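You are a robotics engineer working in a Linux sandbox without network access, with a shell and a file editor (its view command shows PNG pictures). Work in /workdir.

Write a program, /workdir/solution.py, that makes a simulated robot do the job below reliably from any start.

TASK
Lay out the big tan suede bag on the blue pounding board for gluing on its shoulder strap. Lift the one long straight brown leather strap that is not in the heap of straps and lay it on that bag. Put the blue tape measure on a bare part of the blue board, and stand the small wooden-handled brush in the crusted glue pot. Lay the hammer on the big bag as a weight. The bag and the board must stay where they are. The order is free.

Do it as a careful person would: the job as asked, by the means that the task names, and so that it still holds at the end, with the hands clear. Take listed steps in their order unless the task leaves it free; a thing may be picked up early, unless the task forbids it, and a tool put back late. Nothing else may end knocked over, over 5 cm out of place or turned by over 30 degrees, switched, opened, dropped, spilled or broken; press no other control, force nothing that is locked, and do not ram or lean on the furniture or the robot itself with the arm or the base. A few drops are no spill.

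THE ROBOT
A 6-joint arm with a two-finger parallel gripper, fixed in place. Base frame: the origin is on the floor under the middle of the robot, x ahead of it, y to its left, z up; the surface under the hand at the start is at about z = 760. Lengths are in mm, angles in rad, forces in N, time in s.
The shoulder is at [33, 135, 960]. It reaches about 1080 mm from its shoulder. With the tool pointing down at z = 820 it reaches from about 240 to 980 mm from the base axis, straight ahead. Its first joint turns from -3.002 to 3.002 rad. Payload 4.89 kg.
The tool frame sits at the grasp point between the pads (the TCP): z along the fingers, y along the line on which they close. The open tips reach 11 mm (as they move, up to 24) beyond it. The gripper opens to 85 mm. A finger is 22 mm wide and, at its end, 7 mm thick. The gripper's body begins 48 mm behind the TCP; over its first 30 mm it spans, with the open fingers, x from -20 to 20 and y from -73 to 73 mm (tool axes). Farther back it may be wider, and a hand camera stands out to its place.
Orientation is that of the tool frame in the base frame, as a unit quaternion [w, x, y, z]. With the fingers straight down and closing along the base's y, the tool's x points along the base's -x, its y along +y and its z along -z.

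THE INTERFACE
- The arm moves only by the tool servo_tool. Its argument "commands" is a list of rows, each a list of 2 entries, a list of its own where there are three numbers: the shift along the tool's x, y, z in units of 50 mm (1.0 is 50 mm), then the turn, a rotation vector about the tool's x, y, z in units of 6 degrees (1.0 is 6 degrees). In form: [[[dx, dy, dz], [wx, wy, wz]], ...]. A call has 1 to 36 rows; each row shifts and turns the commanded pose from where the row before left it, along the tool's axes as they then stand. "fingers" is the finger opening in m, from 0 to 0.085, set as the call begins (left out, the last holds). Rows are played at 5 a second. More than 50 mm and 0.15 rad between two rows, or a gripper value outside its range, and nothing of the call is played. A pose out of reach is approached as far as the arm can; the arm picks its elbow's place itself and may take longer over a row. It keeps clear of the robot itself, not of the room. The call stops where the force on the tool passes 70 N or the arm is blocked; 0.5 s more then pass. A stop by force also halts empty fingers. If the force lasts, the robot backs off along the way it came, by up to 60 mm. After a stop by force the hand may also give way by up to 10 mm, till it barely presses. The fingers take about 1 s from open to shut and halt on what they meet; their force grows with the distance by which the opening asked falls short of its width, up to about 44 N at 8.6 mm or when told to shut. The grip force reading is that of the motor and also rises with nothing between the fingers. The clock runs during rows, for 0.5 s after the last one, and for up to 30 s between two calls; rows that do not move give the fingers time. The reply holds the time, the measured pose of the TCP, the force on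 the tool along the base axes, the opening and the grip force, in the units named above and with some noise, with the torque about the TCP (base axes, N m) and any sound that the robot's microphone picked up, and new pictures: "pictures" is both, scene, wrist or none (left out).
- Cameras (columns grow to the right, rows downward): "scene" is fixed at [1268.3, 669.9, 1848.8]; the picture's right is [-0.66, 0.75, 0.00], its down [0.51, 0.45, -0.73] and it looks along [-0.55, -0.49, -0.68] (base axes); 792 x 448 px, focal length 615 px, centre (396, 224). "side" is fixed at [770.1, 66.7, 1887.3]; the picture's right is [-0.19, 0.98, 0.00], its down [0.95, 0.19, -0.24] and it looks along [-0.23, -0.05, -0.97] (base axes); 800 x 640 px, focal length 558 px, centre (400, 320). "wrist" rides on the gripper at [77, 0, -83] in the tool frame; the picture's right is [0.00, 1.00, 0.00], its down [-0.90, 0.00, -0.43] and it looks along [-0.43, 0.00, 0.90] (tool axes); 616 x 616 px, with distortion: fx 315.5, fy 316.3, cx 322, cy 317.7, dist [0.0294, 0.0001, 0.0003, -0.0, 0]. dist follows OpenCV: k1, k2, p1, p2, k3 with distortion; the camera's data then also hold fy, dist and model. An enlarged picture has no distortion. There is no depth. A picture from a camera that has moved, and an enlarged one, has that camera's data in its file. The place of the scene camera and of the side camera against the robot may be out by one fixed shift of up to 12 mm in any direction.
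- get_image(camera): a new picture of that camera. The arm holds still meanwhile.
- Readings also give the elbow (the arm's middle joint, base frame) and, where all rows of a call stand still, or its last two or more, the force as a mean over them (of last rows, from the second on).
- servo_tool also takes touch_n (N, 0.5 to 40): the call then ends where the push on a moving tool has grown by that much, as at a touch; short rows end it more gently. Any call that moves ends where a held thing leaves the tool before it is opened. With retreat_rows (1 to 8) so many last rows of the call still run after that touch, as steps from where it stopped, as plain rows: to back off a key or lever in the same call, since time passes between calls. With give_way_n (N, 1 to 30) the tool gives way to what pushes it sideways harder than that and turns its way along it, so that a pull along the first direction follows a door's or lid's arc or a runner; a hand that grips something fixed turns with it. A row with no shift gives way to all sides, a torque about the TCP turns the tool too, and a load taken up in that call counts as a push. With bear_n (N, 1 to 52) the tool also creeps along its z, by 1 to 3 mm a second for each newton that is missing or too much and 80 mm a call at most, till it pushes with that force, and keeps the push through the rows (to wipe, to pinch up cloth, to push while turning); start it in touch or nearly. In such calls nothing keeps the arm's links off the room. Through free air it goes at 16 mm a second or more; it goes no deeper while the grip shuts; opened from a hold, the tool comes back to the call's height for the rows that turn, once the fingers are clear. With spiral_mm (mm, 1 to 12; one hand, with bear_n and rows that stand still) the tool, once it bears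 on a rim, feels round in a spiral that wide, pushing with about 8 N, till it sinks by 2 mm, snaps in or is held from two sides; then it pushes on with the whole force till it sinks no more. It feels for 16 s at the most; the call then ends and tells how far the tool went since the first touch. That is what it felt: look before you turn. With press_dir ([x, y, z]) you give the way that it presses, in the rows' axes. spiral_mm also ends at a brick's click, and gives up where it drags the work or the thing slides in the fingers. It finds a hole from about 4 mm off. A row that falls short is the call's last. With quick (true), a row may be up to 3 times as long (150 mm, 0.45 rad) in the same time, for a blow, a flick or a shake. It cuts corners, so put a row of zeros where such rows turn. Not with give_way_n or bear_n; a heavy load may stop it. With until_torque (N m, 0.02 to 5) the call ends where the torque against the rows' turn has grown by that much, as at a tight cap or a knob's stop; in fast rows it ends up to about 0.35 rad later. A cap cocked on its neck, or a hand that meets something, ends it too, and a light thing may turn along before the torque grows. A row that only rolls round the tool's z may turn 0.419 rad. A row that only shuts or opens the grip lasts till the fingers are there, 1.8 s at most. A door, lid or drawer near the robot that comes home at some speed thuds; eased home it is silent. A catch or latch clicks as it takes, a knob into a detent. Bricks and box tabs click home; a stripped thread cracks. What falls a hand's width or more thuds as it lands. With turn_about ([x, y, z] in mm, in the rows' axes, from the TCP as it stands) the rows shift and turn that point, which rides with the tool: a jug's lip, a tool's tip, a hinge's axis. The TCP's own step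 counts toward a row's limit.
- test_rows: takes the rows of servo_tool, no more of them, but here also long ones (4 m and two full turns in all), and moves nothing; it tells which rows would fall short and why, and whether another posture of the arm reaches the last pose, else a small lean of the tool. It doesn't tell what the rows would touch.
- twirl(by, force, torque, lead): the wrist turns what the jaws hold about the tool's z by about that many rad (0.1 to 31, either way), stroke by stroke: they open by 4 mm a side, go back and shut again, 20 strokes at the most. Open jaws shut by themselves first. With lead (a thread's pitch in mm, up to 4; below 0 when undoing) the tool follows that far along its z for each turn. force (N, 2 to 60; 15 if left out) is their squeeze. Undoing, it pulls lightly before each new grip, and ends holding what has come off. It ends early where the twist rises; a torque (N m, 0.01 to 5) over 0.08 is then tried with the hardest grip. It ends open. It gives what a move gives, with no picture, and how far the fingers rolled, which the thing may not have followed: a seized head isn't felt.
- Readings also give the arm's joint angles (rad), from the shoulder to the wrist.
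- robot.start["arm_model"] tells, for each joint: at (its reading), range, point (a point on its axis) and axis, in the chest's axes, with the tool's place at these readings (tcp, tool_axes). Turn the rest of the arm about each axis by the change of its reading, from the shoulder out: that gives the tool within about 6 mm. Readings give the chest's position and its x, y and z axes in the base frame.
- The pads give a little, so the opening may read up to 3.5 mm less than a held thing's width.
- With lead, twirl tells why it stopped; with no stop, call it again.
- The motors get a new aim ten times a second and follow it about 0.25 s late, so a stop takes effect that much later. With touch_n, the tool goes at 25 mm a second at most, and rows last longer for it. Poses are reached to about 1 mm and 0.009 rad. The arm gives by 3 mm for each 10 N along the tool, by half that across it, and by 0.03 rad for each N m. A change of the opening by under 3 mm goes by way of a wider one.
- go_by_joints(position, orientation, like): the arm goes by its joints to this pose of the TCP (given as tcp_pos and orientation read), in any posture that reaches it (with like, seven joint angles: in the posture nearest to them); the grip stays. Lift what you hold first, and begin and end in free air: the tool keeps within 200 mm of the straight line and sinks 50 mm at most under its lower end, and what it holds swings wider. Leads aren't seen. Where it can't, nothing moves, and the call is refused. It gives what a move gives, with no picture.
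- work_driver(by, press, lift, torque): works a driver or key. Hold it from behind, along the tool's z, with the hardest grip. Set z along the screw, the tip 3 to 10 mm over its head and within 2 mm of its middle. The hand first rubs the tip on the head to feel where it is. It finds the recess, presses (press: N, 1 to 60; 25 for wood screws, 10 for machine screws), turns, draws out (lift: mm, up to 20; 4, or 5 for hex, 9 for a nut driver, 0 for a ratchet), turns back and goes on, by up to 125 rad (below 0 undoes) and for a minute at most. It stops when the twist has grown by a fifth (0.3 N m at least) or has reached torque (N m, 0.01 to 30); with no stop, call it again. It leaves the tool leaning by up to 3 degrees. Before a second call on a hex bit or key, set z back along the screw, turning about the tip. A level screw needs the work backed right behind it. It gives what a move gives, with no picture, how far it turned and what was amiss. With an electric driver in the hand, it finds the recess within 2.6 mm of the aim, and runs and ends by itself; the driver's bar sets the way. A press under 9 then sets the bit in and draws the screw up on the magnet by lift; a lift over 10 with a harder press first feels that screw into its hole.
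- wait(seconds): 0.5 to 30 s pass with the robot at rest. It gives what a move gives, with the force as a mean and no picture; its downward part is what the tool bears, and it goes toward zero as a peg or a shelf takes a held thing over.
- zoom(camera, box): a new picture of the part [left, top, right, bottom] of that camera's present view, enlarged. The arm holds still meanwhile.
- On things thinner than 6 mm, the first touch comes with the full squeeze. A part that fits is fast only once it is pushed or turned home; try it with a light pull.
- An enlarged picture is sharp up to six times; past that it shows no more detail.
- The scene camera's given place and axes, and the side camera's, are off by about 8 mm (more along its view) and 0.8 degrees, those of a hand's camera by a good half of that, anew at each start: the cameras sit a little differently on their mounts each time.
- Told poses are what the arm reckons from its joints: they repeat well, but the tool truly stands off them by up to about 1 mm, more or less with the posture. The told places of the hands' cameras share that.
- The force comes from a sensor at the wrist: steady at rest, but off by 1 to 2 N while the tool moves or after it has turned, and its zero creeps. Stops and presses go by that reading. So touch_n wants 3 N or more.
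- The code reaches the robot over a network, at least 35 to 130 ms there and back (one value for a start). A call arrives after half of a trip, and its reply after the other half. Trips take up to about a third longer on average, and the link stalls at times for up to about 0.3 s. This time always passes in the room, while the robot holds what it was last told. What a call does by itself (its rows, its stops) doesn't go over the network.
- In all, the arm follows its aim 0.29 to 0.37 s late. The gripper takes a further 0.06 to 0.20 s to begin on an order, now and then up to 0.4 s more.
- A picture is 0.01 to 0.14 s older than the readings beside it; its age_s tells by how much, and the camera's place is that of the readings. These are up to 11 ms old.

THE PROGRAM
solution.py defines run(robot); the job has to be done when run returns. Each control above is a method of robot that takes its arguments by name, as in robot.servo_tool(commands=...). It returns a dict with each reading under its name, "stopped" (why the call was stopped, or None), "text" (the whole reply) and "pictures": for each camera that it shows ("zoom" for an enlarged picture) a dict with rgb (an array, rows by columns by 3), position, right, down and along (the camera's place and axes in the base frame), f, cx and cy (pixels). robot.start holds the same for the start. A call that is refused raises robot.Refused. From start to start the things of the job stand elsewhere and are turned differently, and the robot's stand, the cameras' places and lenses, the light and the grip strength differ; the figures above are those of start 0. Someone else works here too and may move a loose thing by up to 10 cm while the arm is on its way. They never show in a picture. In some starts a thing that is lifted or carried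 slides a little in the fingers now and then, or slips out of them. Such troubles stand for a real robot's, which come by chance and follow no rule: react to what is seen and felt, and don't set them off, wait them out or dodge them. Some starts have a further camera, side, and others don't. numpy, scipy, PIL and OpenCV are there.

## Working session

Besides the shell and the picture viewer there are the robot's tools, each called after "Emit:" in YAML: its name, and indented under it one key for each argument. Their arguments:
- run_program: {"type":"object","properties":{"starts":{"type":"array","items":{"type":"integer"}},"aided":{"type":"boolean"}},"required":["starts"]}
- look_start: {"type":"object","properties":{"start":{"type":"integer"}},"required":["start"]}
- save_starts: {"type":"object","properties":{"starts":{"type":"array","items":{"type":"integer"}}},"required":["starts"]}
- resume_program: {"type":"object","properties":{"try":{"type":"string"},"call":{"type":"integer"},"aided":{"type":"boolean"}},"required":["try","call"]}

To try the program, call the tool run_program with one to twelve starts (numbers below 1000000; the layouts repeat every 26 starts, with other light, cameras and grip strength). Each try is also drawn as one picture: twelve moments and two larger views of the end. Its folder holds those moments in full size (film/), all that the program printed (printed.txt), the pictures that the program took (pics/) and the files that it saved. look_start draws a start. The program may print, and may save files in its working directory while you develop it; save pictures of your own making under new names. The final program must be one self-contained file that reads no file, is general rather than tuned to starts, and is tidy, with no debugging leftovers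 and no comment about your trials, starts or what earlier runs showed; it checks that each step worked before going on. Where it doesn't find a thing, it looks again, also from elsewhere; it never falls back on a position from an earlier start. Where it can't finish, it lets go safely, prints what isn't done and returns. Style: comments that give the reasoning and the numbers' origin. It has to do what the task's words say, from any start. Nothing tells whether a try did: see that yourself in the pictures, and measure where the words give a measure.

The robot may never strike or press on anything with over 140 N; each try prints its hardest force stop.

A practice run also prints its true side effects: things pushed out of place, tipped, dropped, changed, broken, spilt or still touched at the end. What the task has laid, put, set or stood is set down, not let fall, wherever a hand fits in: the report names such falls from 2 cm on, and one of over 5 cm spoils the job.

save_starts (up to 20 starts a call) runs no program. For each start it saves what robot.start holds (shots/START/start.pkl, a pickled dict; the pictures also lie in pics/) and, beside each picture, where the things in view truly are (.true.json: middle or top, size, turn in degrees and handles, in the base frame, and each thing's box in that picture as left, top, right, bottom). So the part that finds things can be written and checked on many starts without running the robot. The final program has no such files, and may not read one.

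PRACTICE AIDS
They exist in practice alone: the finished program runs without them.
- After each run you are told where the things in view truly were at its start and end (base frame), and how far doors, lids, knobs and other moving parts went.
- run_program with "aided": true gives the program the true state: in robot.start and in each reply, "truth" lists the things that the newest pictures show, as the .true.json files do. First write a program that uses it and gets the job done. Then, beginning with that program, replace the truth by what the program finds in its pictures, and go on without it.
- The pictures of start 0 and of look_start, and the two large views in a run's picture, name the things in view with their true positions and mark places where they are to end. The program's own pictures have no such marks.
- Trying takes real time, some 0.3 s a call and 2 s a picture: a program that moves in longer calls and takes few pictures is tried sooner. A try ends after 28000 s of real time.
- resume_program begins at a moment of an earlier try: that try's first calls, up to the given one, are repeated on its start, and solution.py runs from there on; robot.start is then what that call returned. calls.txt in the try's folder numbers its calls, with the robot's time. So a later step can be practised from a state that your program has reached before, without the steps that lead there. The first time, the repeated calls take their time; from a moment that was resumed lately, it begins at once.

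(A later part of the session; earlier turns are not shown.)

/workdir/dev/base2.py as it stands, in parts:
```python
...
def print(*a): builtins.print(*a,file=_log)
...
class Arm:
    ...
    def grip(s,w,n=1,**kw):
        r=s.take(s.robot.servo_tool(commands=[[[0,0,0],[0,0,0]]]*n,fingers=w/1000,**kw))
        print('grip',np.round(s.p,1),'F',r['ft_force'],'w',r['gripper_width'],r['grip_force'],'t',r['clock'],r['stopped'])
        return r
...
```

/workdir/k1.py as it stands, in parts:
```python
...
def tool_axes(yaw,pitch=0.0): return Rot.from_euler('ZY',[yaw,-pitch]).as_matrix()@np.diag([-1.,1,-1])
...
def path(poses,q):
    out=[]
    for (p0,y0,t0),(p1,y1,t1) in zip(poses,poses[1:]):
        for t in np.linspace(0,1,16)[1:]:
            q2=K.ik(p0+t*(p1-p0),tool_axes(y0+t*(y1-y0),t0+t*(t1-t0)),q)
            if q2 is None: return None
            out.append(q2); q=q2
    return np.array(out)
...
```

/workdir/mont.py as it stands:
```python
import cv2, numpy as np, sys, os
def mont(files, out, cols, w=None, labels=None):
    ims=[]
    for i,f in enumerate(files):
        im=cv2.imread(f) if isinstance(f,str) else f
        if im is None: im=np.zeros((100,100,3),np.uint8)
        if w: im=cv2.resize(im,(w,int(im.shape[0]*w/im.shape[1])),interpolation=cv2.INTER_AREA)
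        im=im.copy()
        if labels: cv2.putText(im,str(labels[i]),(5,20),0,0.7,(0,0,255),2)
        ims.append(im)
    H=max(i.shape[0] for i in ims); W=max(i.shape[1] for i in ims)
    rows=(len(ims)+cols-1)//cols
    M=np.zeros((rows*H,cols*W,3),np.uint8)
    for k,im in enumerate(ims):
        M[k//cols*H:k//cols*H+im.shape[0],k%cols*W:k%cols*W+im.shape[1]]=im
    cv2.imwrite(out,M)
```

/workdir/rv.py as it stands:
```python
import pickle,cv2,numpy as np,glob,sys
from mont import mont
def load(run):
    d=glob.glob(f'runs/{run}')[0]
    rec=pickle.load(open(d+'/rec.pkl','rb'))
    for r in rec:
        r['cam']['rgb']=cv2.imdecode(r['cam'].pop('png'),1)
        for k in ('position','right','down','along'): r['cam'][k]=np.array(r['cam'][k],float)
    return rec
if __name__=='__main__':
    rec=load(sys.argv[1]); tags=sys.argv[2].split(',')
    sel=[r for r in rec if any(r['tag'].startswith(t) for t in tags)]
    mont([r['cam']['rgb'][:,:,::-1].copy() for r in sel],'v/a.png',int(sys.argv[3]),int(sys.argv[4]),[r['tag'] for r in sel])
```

View /workdir/v/a.png

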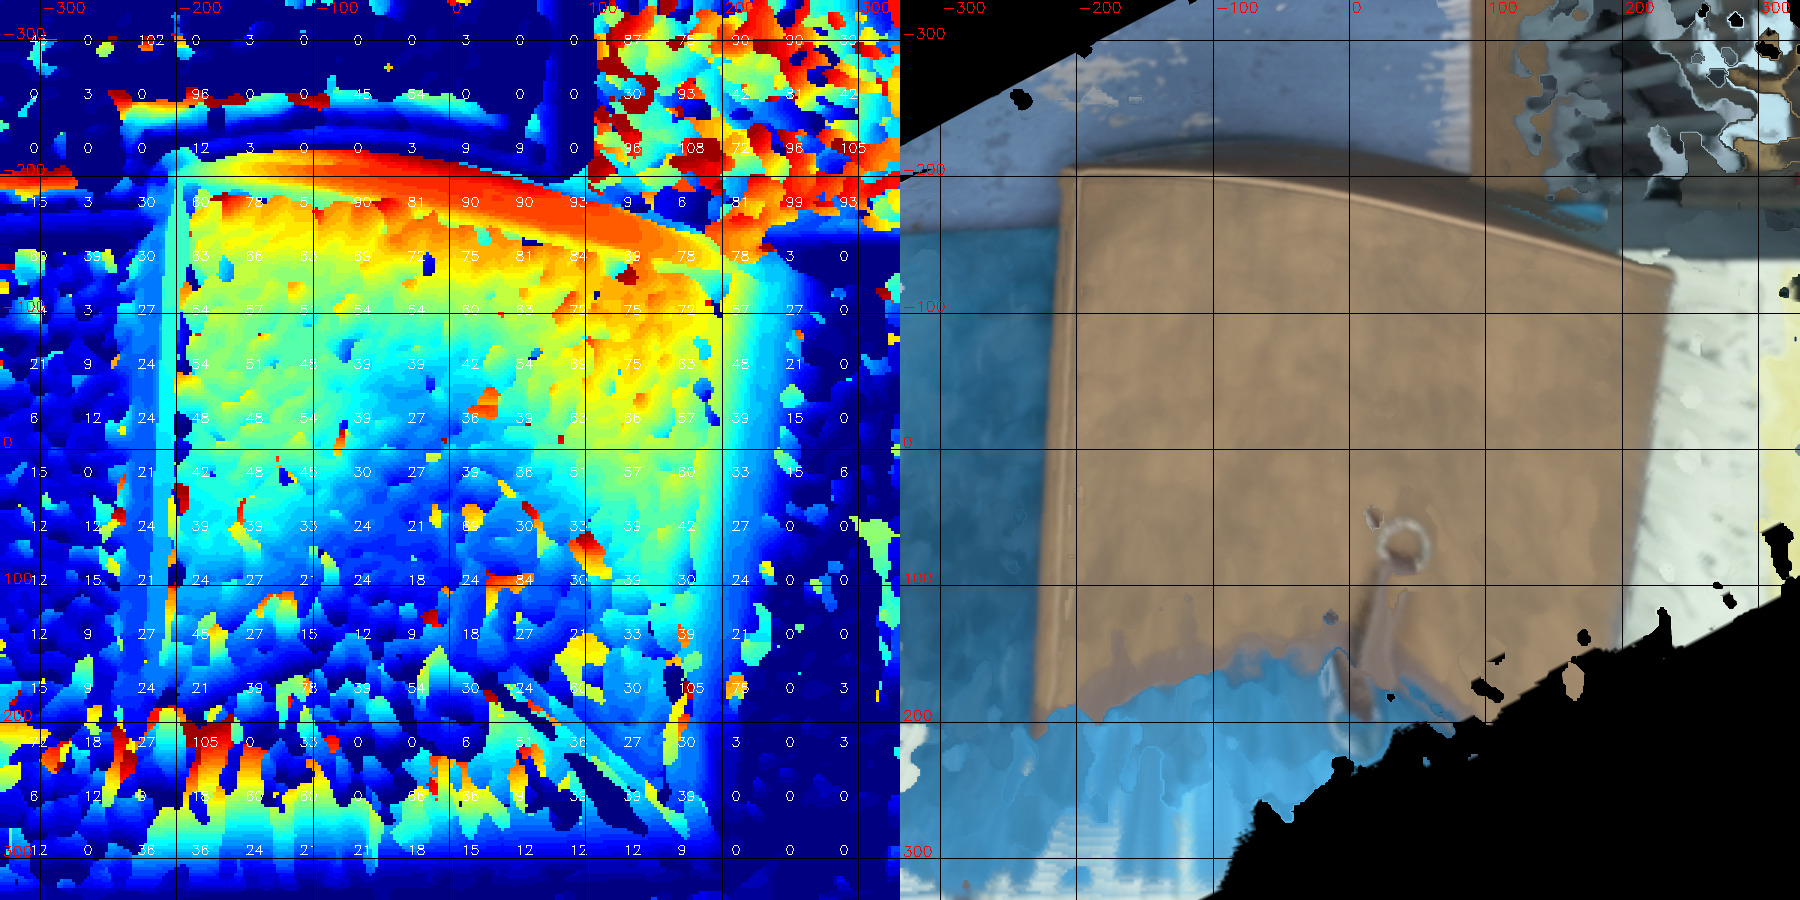

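```bash
cd /workdir; mkdir -p src; cat > src/a_head.py <<'E'
"""Lays out a suede bag for gluing: hammer and strap on the bag, tape measure on
the bare board, brush in the glue pot.

Everything is found with the wrist camera, by fitting coloured models of the
things to its pictures. Lengths are in mm and angles in rad. The work frame has
the base's axes and its origin where the arm's first axis meets the plane of
the bench, so z is a height above the bench. A pose on the bench is (x, y, yaw).
"""
import itertools
import math

import cv2
import numpy as np
from scipy.optimize import least_squares
from scipy.spatial.transform import Rotation

rad = math.radians

# In the base frame: the first joint's axis (arm model) and the bench top (task sheet).
ORIGIN = np.array([60.0, 0.0, 760.0])


def wrap(angle):
    return (angle + math.pi) % (2 * math.pi) - math.pi


def ahead(yaw):
    return np.array([math.cos(yaw), math.sin(yaw)])


def bearing(vector):
    return math.atan2(vector[1], vector[0])


def distance(a, b=(0, 0)):
    """Level distance between two points, or of one from the arm's axis."""
    return math.hypot(a[0] - b[0], a[1] - b[1])


def placed(poses, points):
    """Points (x, y, z) of a thing's own frame, with the thing at one pose or at many."""
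    poses, points = np.asarray(poses, np.float32)[..., None, :], np.asarray(points, np.float32)
    cos, sin = np.cos(poses[..., 2]), np.sin(poses[..., 2])
    x = poses[..., 0] + cos * points[:, 0] - sin * points[:, 1]
    y = poses[..., 1] + sin * points[:, 0] + cos * points[:, 1]
    return np.stack([x, y, np.broadcast_to(points[:, 2], x.shape)], -1)


def grid(*axes):
    """All combinations of the values given for each axis, one to a row."""
    return np.stack(np.meshgrid(*axes, indexing='ij'), -1).reshape(-1, len(axes))

E
cat > src/b_see.py <<'E'

# ---------------------------------------------------------------- seeing

# A colour is (ln R/G, ln B/G, ln brightness). Exposure and colour cast only add a constant
# to these, so each material is given by its difference from the bag's suede, as measured in
# wrist pictures, and by how far shade, gloss and grain spread it.
SUEDE_AS_SEEN = (0.13, -0.23)
MATERIALS = {
    'suede': ((0.00, 0.00, 0.00), (0.06, 0.11, 0.22)),
    'board': ((-0.93, 0.50, -0.10), (0.22, 0.12, 0.60)),
    'strap': ((0.05, 0.13, -0.27), (0.08, 0.05, 0.30)),
    'grip': ((-0.18, 0.21, -0.30), (0.05, 0.04, 0.30)),
    'steel': ((-0.32, 0.39, -0.80), (0.12, 0.10, 0.35)),
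    'case': ((-0.23, 0.27, -0.55), (0.06, 0.06, 0.35)),
    'button': ((-0.52, 0.76, -0.30), (0.14, 0.12, 0.50)),
    'wood': ((-0.11, 0.08, -0.30), (0.05, 0.08, 0.30)),
    'ferrule': ((-0.22, 0.06, 0.20), (0.06, 0.08, 0.30)),
    'bristle': ((-0.09, -0.14, -0.05), (0.05, 0.12, 0.30)),
    'crust': ((-0.24, 0.03, 0.00), (0.06, 0.09, 0.45)),
    'glue': ((-0.02, -0.25, -0.90), (0.08, 0.20, 0.45)),
}


class Lens:
    """What is learnt about the wrist camera at the start and holds for all its pictures."""

    def __init__(self):
        self.mount = np.zeros(6)  # its shift and turn from the told place, in tool axes
        self.suede = np.zeros(3)  # the colour that it gives the bag


class View:
    """One wrist picture, with the geometry to look up any point of the room in it."""

    def __init__(self, picture, tool_axes, opening, lens):
        self.lens, self.tool_axes, self.likeness = lens, tool_axes, {}
        self.told_place = np.array(picture['position']) - ORIGIN
        self.told_axes = np.array([picture['right'], picture['down'], picture['along']]).T
        self.matrix = np.array([[picture['f'], 0, picture['cx']],
                                [0, picture['fy'], picture['cy']], [0, 0, 1]])
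        self.rgb = cv2.undistort(picture['rgb'], self.matrix, np.array(picture['dist']))
        logs = np.log(cv2.GaussianBlur(self.rgb.astype(np.float32), (0, 0), 0.9) + 4)
        self.colour = np.dstack([logs[..., 0] - logs[..., 1], logs[..., 2] - logs[..., 1],
                                 logs.mean(2)])
        self.free = self.rgb.any(2)
        self.free[370:] = False

    def camera(self):
        shift, turn = self.lens.mount.reshape(2, 3) @ self.tool_axes.T
        return self.told_place + shift, Rotation.from_rotvec(turn).as_matrix() @ self.told_axes

    def on_level(self, pixels, z=0.0):
        """Where the rays through these pixels meet the level z."""
        place, axes = self.camera()
        rays = np.c_[pixels, np.ones(len(pixels))] @ np.linalg.inv(self.matrix).T @ axes.T
        return place + rays * ((z - place[2]) / rays[:, 2:])

    def shows(self, material, points):
        """How like the material (0 to 1) the picture is at these points; NaN where hidden."""
        if material not in self.likeness:
            mean, spread = MATERIALS[material]
            off = (self.colour - np.float32(self.lens.suede + mean)) / np.float32(spread)
            self.likeness[material] = np.where(self.free, np.exp(-0.5 * (off ** 2).sum(2)), np.nan)
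        place, axes = self.camera()
        seen = (np.float32(points) - np.float32(place)) @ np.float32(axes @ self.matrix.T)
        pixels = (seen[..., :2] / np.maximum(seen[..., 2:], 1e-3)).clip(-9, 9999)
        return cv2.remap(self.likeness[material], pixels.reshape(len(pixels), -1, 2), None,
                         cv2.INTER_LINEAR, borderValue=np.nan).reshape(pixels.shape[:-1])


def calibrate_mount(views, lens):
    """Finds how the camera really sits: marks on the bench must fall on the same spot from
    every view. The told place is some 5 mm off, more than the grips here can spare."""
    sift = cv2.SIFT_create(1500, contrastThreshold=0.02)
    marks = [sift.detectAndCompute(cv2.cvtColor(view.rgb, cv2.COLOR_RGB2GRAY),
                                   np.uint8(view.free)) for view in views]
    pairs = []
    for (one, (keys1, codes1)), (two, (keys2, codes2)) in itertools.combinations(zip(views, marks), 2):
        if distance(one.told_place, two.told_place) > 450 or min(len(keys1), len(keys2)) < 2:
            continue
        both = np.array([keys1[best.queryIdx].pt + keys2[best.trainIdx].pt
                         for best, second in cv2.BFMatcher().knnMatch(codes1, codes2, 2)
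                         if best.distance < 0.75 * second.distance]).reshape(-1, 4)
        # Marks that disagree by more than the mount can explain aren't on the bench.
        gaps = np.linalg.norm(one.on_level(both[:, :2]) - two.on_level(both[:, 2:]), axis=1)
        pairs.append((one, two, both[gaps < 25]))

    usual = np.array([3, 3, 3, 0.005, 0.005, 0.005])  # the mount's play on each axis

    def misfit(mount):
        lens.mount = mount
        gaps = [(one.on_level(both[:, :2]) - two.on_level(both[:, 2:]))[:, :2].ravel()
                for one, two, both in pairs]
        return np.concatenate(gaps + [mount / usual])

    for tolerance in (3.0, 0.7):
        lens.mount = least_squares(misfit, lens.mount, loss='cauchy', f_scale=tolerance,
                                   x_scale=usual).x


def calibrate_colour(views, lens):
    """Takes the widest patch of tan as the bag and its colour as the reference.
    Returns the patch's place, or None if there is none as wide as a hand."""
    widest, spot = 50, None
    for view in views:
        tan = view.free & (np.abs(view.colour[..., :2] - SUEDE_AS_SEEN).max(2) < 0.13)
        depth = cv2.distanceTransform(np.pad(cv2.medianBlur(np.uint8(tan), 7), 1), cv2.DIST_L2, 5)
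        radius, (column, row) = cv2.minMaxLoc(depth[1:-1, 1:-1])[1::2]
        if radius > widest:
            widest, spot = radius, view.on_level([(column, row)], 40)[0]
            rows, columns = np.indices(tan.shape)
            lens.suede = np.median(view.colour[np.hypot(columns - column, rows - row) < radius], 0)
    return spot


def band(corners, offsets, pitch):
    """Points along an outline (x, y, z; anticlockwise), set out from it by each offset."""
    points = []
    for a, b in zip(np.array(corners, float), np.roll(corners, -1, 0)):
        outward = np.array([b[1] - a[1], a[0] - b[0], 0]) / distance(a, b)
        count = max(1, round(distance(a, b) / pitch))
        points += [a + (b - a) * (i + 0.5) / count + outward * offset
                   for i in range(count) for offset in offsets]
    return np.array(points)


def box(x0, x1, half_width, z):
    return [(x0, -half_width, z), (x1, -half_width, z), (x1, half_width, z), (x0, half_width, z)]


def ring(radius, z, x=0.0):
    return [(x + radius * math.cos(a), radius * math.sin(a), z) for a in np.arange(16) * math.pi / 8]


class Model:
    """A thing as patches of colour. It fits where the picture shows each patch's material just
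    inside the patch's outline and not just outside, which asks nothing of the ground it lies on.
    A patch is (material, share of the score, outline, width of the bands); the first patch
    covers the model's origin. turns is how many headings a search has to try."""

    def __init__(self, turns, *patches):
        self.turns, self.parts = turns, []
        for material, share, outline, width in patches:
            for sign in (1, -1):
                points = band(outline, (-sign * 0.4 * width, -sign * width), 1.5 * width)
                self.parts.append((material, sign * share, points))
        self.material, self.z = patches[0][0], np.mean(patches[0][2], 0)[2]

    def score(self, view, poses, most=999):
        """About 0.7 for a good fit and 0 for none, from at most so many points of each band."""
        total, in_sight = 0.0, 0.0
        for material, share, points in self.parts:
            some = points[np.linspace(0, len(points) - 1, min(most, len(points))).astype(int)]
            like = view.shows(material, placed(poses, some))
            seen = np.isfinite(like).mean(1)
            # Unseen ground next to a patch mustn't pass for contrast, so it counts as half alike.
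            total = total + share * np.nan_to_num(like, nan=0.25).mean(1)
            in_sight = in_sight + max(share, 0) * seen
        return total / np.maximum(in_sight, 0.6)

    def refine(self, view, pose, step=4.0):
        """Climbs from a pose to the best fit near it. Returns (score, pose)."""
        size = max(np.abs(points[:, :2]).max() for _, _, points in self.parts)
        moves = grid(*[(0, -1, 1)] * 3) * (1, 1, 1 / size)
        for _ in range(40):
            scores = self.score(view, pose + step * moves)
            pose = pose + step * moves[scores.argmax()]
            if scores.argmax() == 0:
                step /= 2
                if step < 0.5:
                    break
        return scores.max(), pose

    def search(self, view, centre=(0, 0), radius=1000, pitch=6):
        """The best fit within the radius, as (score, pose)."""
        steps = np.arange(-radius, radius + 1, pitch)
        spots = grid(steps, steps, [self.z])
        spots = spots[np.hypot(spots[:, 0], spots[:, 1]) <= radius] + (*centre[:2], 0)
        like = np.concatenate([view.shows(self.material, some) for some in chunks(spots)])
        spots = spots[like > 0.4]
        if not len(spots):
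            return 0.0, None
        poses = np.repeat(spots, self.turns, 0)
        poses[:, 2] = np.arange(len(poses)) % self.turns * (2 * math.pi / self.turns)
        for most, keep in ((5, 1500), (15, 100), (999, 4)):  # sift, cheaply at first
            scores = np.concatenate([self.score(view, some, most) for some in chunks(poses)])
            poses = poses[np.argsort(-scores)[:keep]]
        return max((self.refine(view, pose) for pose in poses), key=lambda fit: fit[0])


def chunks(rows):
    """OpenCV looks up at most 32767 rows at a time."""
    return np.array_split(rows, len(rows) // 30000 + 1)


# The things' sizes were measured in pictures taken from straight above them.
# Hammer: x runs from the head to the end of the grip. The claw is left out, so that the
# model fits with either side up.
HAMMER = Model(60, ('grip', 0.65, box(-68, 68, 12.5, 16), 5),
               ('steel', 0.35, box(-161, -135, 45, 18), 7))
# Tape measure on its edge: x runs along the case towards the button.
TAPE_ON_EDGE = Model(24, ('case', 0.6, [(-30, -14, 50), (-10, -15, 65), (17, -15, 62), (17, 15, 62),
                                        (-10, 15, 65), (-30, 14, 50)], 5),
                     ('button', 0.4, box(15, 29, 8, 56), 4))
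# Brush: x runs from the butt to the bristles.
BRUSH = Model(60, ('wood', 0.5, box(-53, 53, 6, 6), 3.5),
              ('ferrule', 0.25, box(55, 76, 8, 7), 4),
              ('bristle', 0.25, box(77, 102, 8, 6), 4))
POT = Model(1, ('glue', 0.5, ring(35, 83), 7), ('crust', 0.5, ring(52, 70), 10))
# Bag: x runs from its stuffed bottom to its hollow-cut mouth.
BAG_OUTLINE = [(-203, -208, 45), (0, -217, 30), (205, -230, 15), (175, -175, 15), (148, -100, 15),
               (140, -20, 15), (160, 40, 15), (215, 100, 15), (282, 175, 15), (130, 198, 25),
               (0, 218, 38), (-130, 235, 45), (-150, 160, 80), (-170, 70, 90), (-190, -30, 88),
               (-200, -130, 75)]
BAG = Model(60, ('suede', 1.0, BAG_OUTLINE, 18))
E
cat > t2.py <<'E'
import sys,pickle,glob,time,os
exec(open('src/a_head.py').read()); exec(open('src/b_see.py').read())
from rv import load
from mont import mont
RUNS=sorted(x[5:] for x in glob.glob('runs/01[012]_*'))
CAL=pickle.load(open('cal.pkl','rb')) if os.path.exists('cal.pkl') else {}
def prep(run):
    rec=load(run); lens=Lens()
    for r in rec: r['v']=View(r['cam'],r['R'],r['w'],lens)
    sv=[r['v'] for r in rec if r['tag']=='survey']
    if run not in CAL:
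        calibrate_mount(sv,lens); CAL[run]=lens.mount; pickle.dump(CAL,open('cal.pkl','wb'))
    lens.mount=CAL[run]; spot=calibrate_colour(sv,lens)
    return rec,sv,lens,spot
def rel(pose,t,yaw=None):
    y=rad(t['yaw']) if yaw is None else yaw; d=pose[:2]-(np.array(t['centre'])-ORIGIN)[:2]
    return np.array([d@ahead(y),d@ahead(y+math.pi/2),math.degrees(wrap(pose[2]-y))])
def draw(v,model,pose,crop=150):
    im=np.clip(v.rgb[:,:,::-1].astype('f')*np.exp(4.9-v.lens.suede[2]),0,255).astype('u1'); im=cv2.resize(im,None,fx=2,fy=2); place,axes=v.camera()
    def px(P): s=(P-place)@axes@v.matrix.T; return 2*s[:,:2]/s[:,2:]+0.5
    for m,s,p in model.parts:
        for q in px(placed(pose,p)): cv2.circle(im,(int(q[0]),int(q[1])),1,(0,255,0) if s>0 else (0,0,255),-1)
    c=px(placed(pose,[(0,0,model.z)]))[0]
    return cv2.getRectSubPix(im,(2*crop,2*crop),(float(c[0]),float(c[1])))
NAMES={'hammer':(HAMMER,"cobbler's hammer"),'tape':(TAPE_ON_EDGE,'tape measure'),'brush':(BRUSH,'glue brush'),'pot':(POT,'crusted glue pot')}
if __name__=='__main__':
    L=[]
    for run in RUNS[6::int(sys.argv[1])]:
        rec,sv,lens,spot=prep(run); T=rec[-1]['T']; print(run,lens.suede.round(2),(spot+ORIGIN-T['suede shoulder bag']['centre']).round())
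        r=[r for r in rec if r['tag']=='bag'][0]; t0=time.time(); s,p=BAG.search(r['v'],spot,200,15)
        print('  bag',round(s,2),rel(p,T['suede shoulder bag'],rad(T['pounding board']['yaw']+87)).round(1),round(time.time()-t0,1))
        if len(L)<8: L.append(cv2.resize(draw(r['v'],BAG,p,400),(480,480)))
        for k,(m,n) in NAMES.items():
            t0=time.time(); F=[m.search(v) for v in sv]; F=[(s,rel(p,T[n])) for s,p in F if p is not None]; dt=time.time()-t0
            o=''
            for r in rec:
                if r['tag'].startswith(k):
                    s,p=m.search(r['v'],np.array(T[n]['centre'])-ORIGIN,200,4); o+=f' | {s:.2f} {rel(p,T[n]).round(1)}' if p is not None else ' | none'
                    if r['tag']==k:
                        ref=rel(p,T[n])
                        if len(L)<8: L.append(cv2.resize(draw(r['v'],m,p,200 if k in('hammer',) else 150),(480,480)))
            good=[s for s,e in F if np.hypot(*(e-ref)[:2])<40]; bad=[s for s,e in F if np.hypot(*(e-ref)[:2])>=40]
            print(f'  {k:7s}good {max(good+[0]):.2f} bad {max(bad+[0]):.2f} t{dt:.1f}',o)
    mont(L,'v/a.png',4)
E
time python3 t2.py 6
```

```text
011_start104 [ 0.08 -0.2   4.96] [-92. -69.  12.]
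  bag 0.89 [-8.9 -0.5 -0.3] 0.1
  hammer good 0.45 bad 0.21 t0.6  | 0.28 [48.  20.  -1.5] | 0.10 [-25.  110.   52.5]
  tape   good 0.56 bad 0.24 t0.9  | 0.66 [ 2.2 -0.4 -0.5] | 0.67 [ 1.1 -1.8  1.2]
  brush  good 0.74 bad 0.34 t1.2  | 0.79 [-24.7  -0.5  -0.5] | 0.69 [-24.1   0.9  -0.5]
  pot    good 0.41 bad 0.08 t0.4  | 0.60 [-2.2  0.5 98.3]
011_start110 [ 0.18 -0.27  4.72] [-84. -54.  12.]
  bag 0.83 [-7.5 -4.1 -1.1] 0.1
  hammer good 0.48 bad 0.19 t0.6  | 0.29 [49.  15.5  2. ] | 0.10 [-64.  175.5 -55.2]
  tape   good 0.66 bad 0.40 t0.6  | 0.75 [ 2.   0.7 -0.1] | 0.70 [0.2 0.4 0.5]
  brush  good 0.58 bad 0.34 t1.1  | 0.67 [-24.    1.3   0. ] | 0.56 [-23.7   0.2  -0.3]
  pot    good 0.32 bad 0.30 t0.5  | 0.53 [ 7.000e-01 -1.000e-01  1.216e+02]
012_start116 [ 0.17 -0.23  5.03] [-88. -69.  12.]
  bag 0.88 [-9.  -3.9 -0.3] 0.1
  hammer good 0.35 bad 0.28 t0.9  | 0.30 [51.  20.  -1.9] | 0.09 [-33.5 113.5  56.6]
  tape   good 0.56 bad 0.24 t0.8  | 0.69 [ 2.  -0.6  1.5] | 0.67 [ 8.3  0.3 -0.2]
  brush  good 0.63 bad 0.34 t1.7  | 0.74 [-23.7   1.    0.2] | 0.72 [-23.2   2.    0.2]
  pot    good 0.43 bad 0.07 t0.7  | 0.64 [ 0.7  0.9 75.2]
012_start124 [ 0.13 -0.21  4.88] [-87. -78.  12.]
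  bag 0.81 [-10.6  -1.   -0.4] 0.0
  hammer good 0.46 bad 0.16 t0.5  | 0.33 [41.  16.5  0.3] | 0.09 [-33. 117.  53.]
  tape   good 0.70 bad 0.30 t0.5  | 0.80 [ 4.1 -2.1  0.5] | 0.77 [ 2.4 -1.5 -0.4]
  brush  good 0.54 bad 0.43 t0.8  | 0.77 [-22.6   2.9   0. ] | 0.71 [-22.    2.5   0. ]
  pot    good 0.36 bad 0.31 t0.4  | 0.62 [  1.7   2.1 -57.2]
real	0m24.318s
user	0m26.605s
sys	0m1.133s
```

View /workdir/v/a.png

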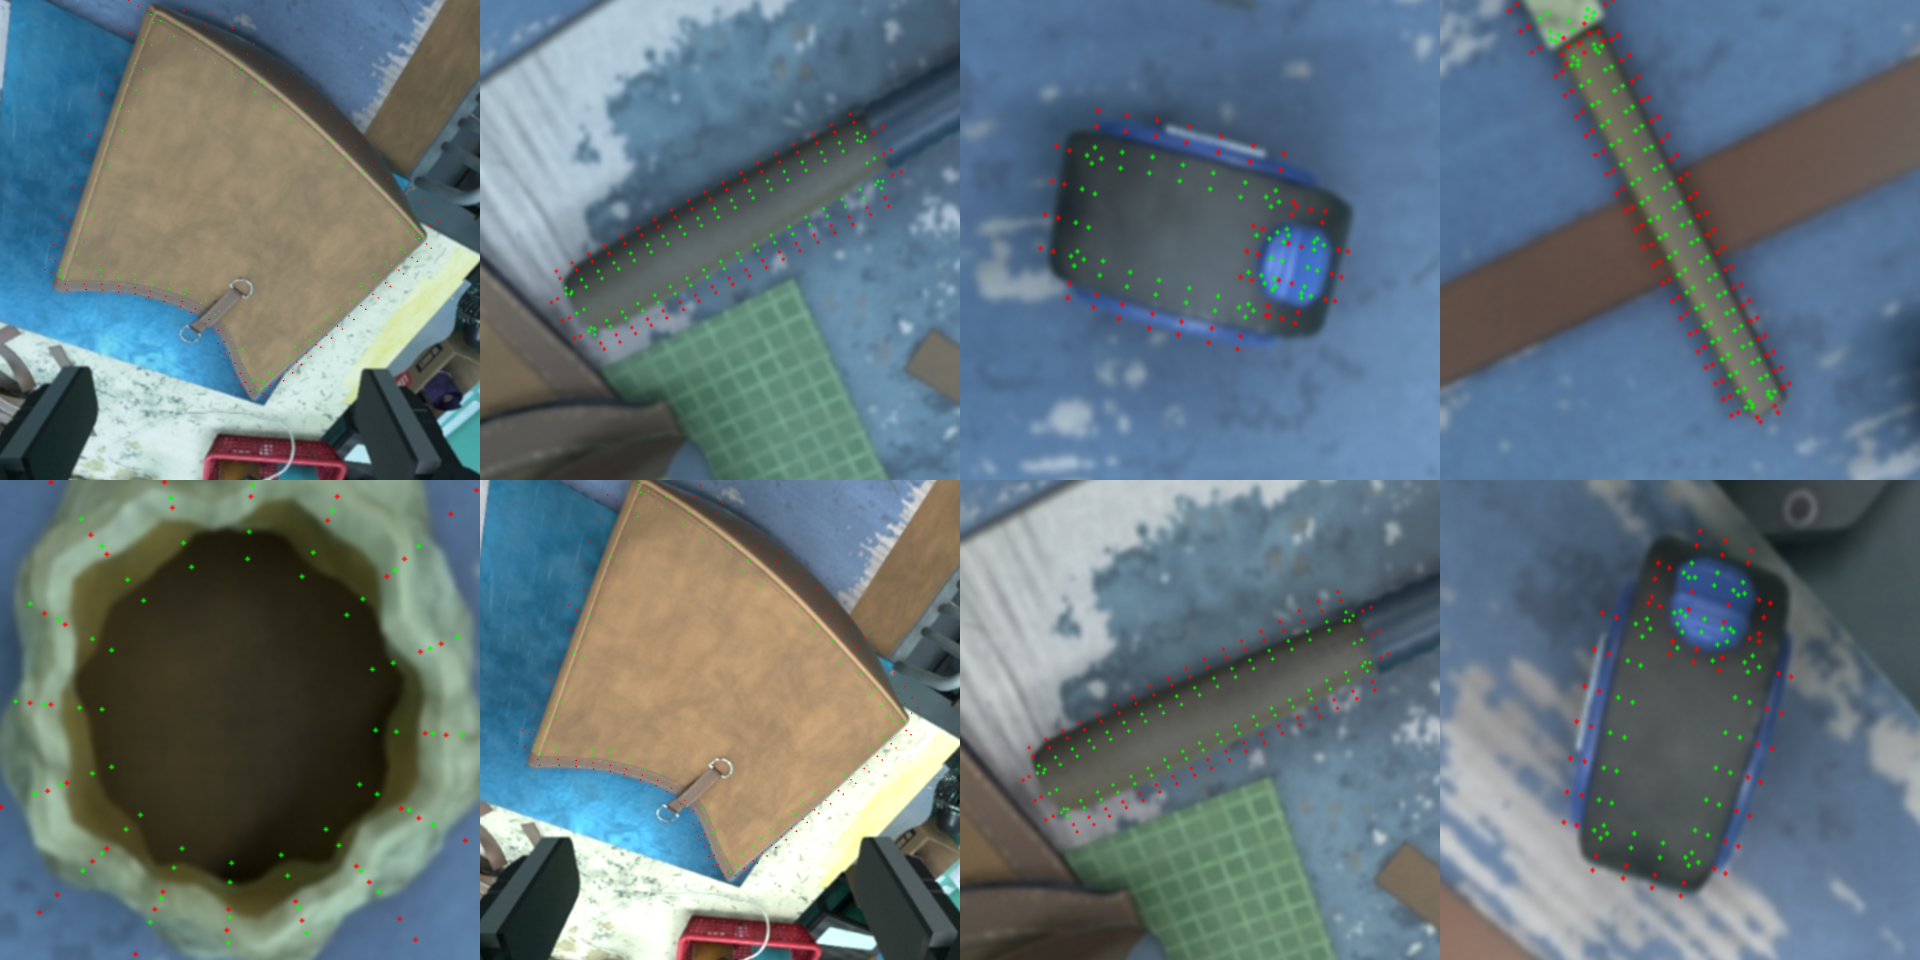

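```bash
cd /workdir; cat > t3.py <<'E'
from t2 import *
def orth(v,arr,pose,x,y,z):
    place,axes=v.camera(); P=placed(pose,grid(x,y,[z])); s=(P-place)@axes@v.matrix.T; px=np.float32(s[:,:2]/s[:,2:]).reshape(len(x),len(y),2)
    return cv2.remap(arr,px,None,1,borderValue=(np.nan,)*3)
if __name__=='__main__':
  A={}
  for run in RUNS[6::2]:
    rec,sv,lens,spot=prep(run); t=rec[-1]['T']["cobbler's hammer"]; y=rad(t['yaw']); c=(np.array(t['centre'])-ORIGIN)[:2]+17*ahead(y+math.pi/2)-104*ahead(y)
    for i,r in enumerate(rec):
        k=r['tag'] if r['tag'].startswith('hammer') else 'survey%d'%i if i in (2,5) else None
        if k: A.setdefault(k,[]).append(orth(r['v'],r['v'].colour-np.float32(lens.suede),(*c,y),np.arange(-50,240,.7),np.arange(-110,90,.7),15))
  L=[]
  for k,a in A.items():
    m=np.nanmedian(a,0)
    for ch,lo,hi in ((1,0.1,0.5),(2,-1.3,0.5)):
        im=cv2.applyColorMap(np.uint8(np.clip((np.nan_to_num(m[...,ch])-lo)/(hi-lo),0,1)*255),cv2.COLORMAP_TURBO)
        for x in range(-40,240,20): cv2.line(im,(0,int((x+50)/.7)),(8,int((x+50)/.7)),(0,0,0)); cv2.putText(im,str(x),(10,int((x+50)/.7)+4),0,.35,(0,0,0))
        for x in range(-100,90,20): cv2.line(im,(int((x+110)/.7),0),(int((x+110)/.7),8),(0,0,0)); cv2.putText(im,str(x),(int((x+110)/.7)-8,18),0,.35,(0,0,0))
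        L.append(cv2.resize(im,None,fx=1.5,fy=1.5))
  print(list(A)); mont(L[0::2]+L[1::2],'v/a.png',4)
E
python3 t3.py 2>&1 | grep -v Warn
```

```text
  m=np.nanmedian(a,0)
['survey2', 'survey5', 'hammer', 'hammer low']
```

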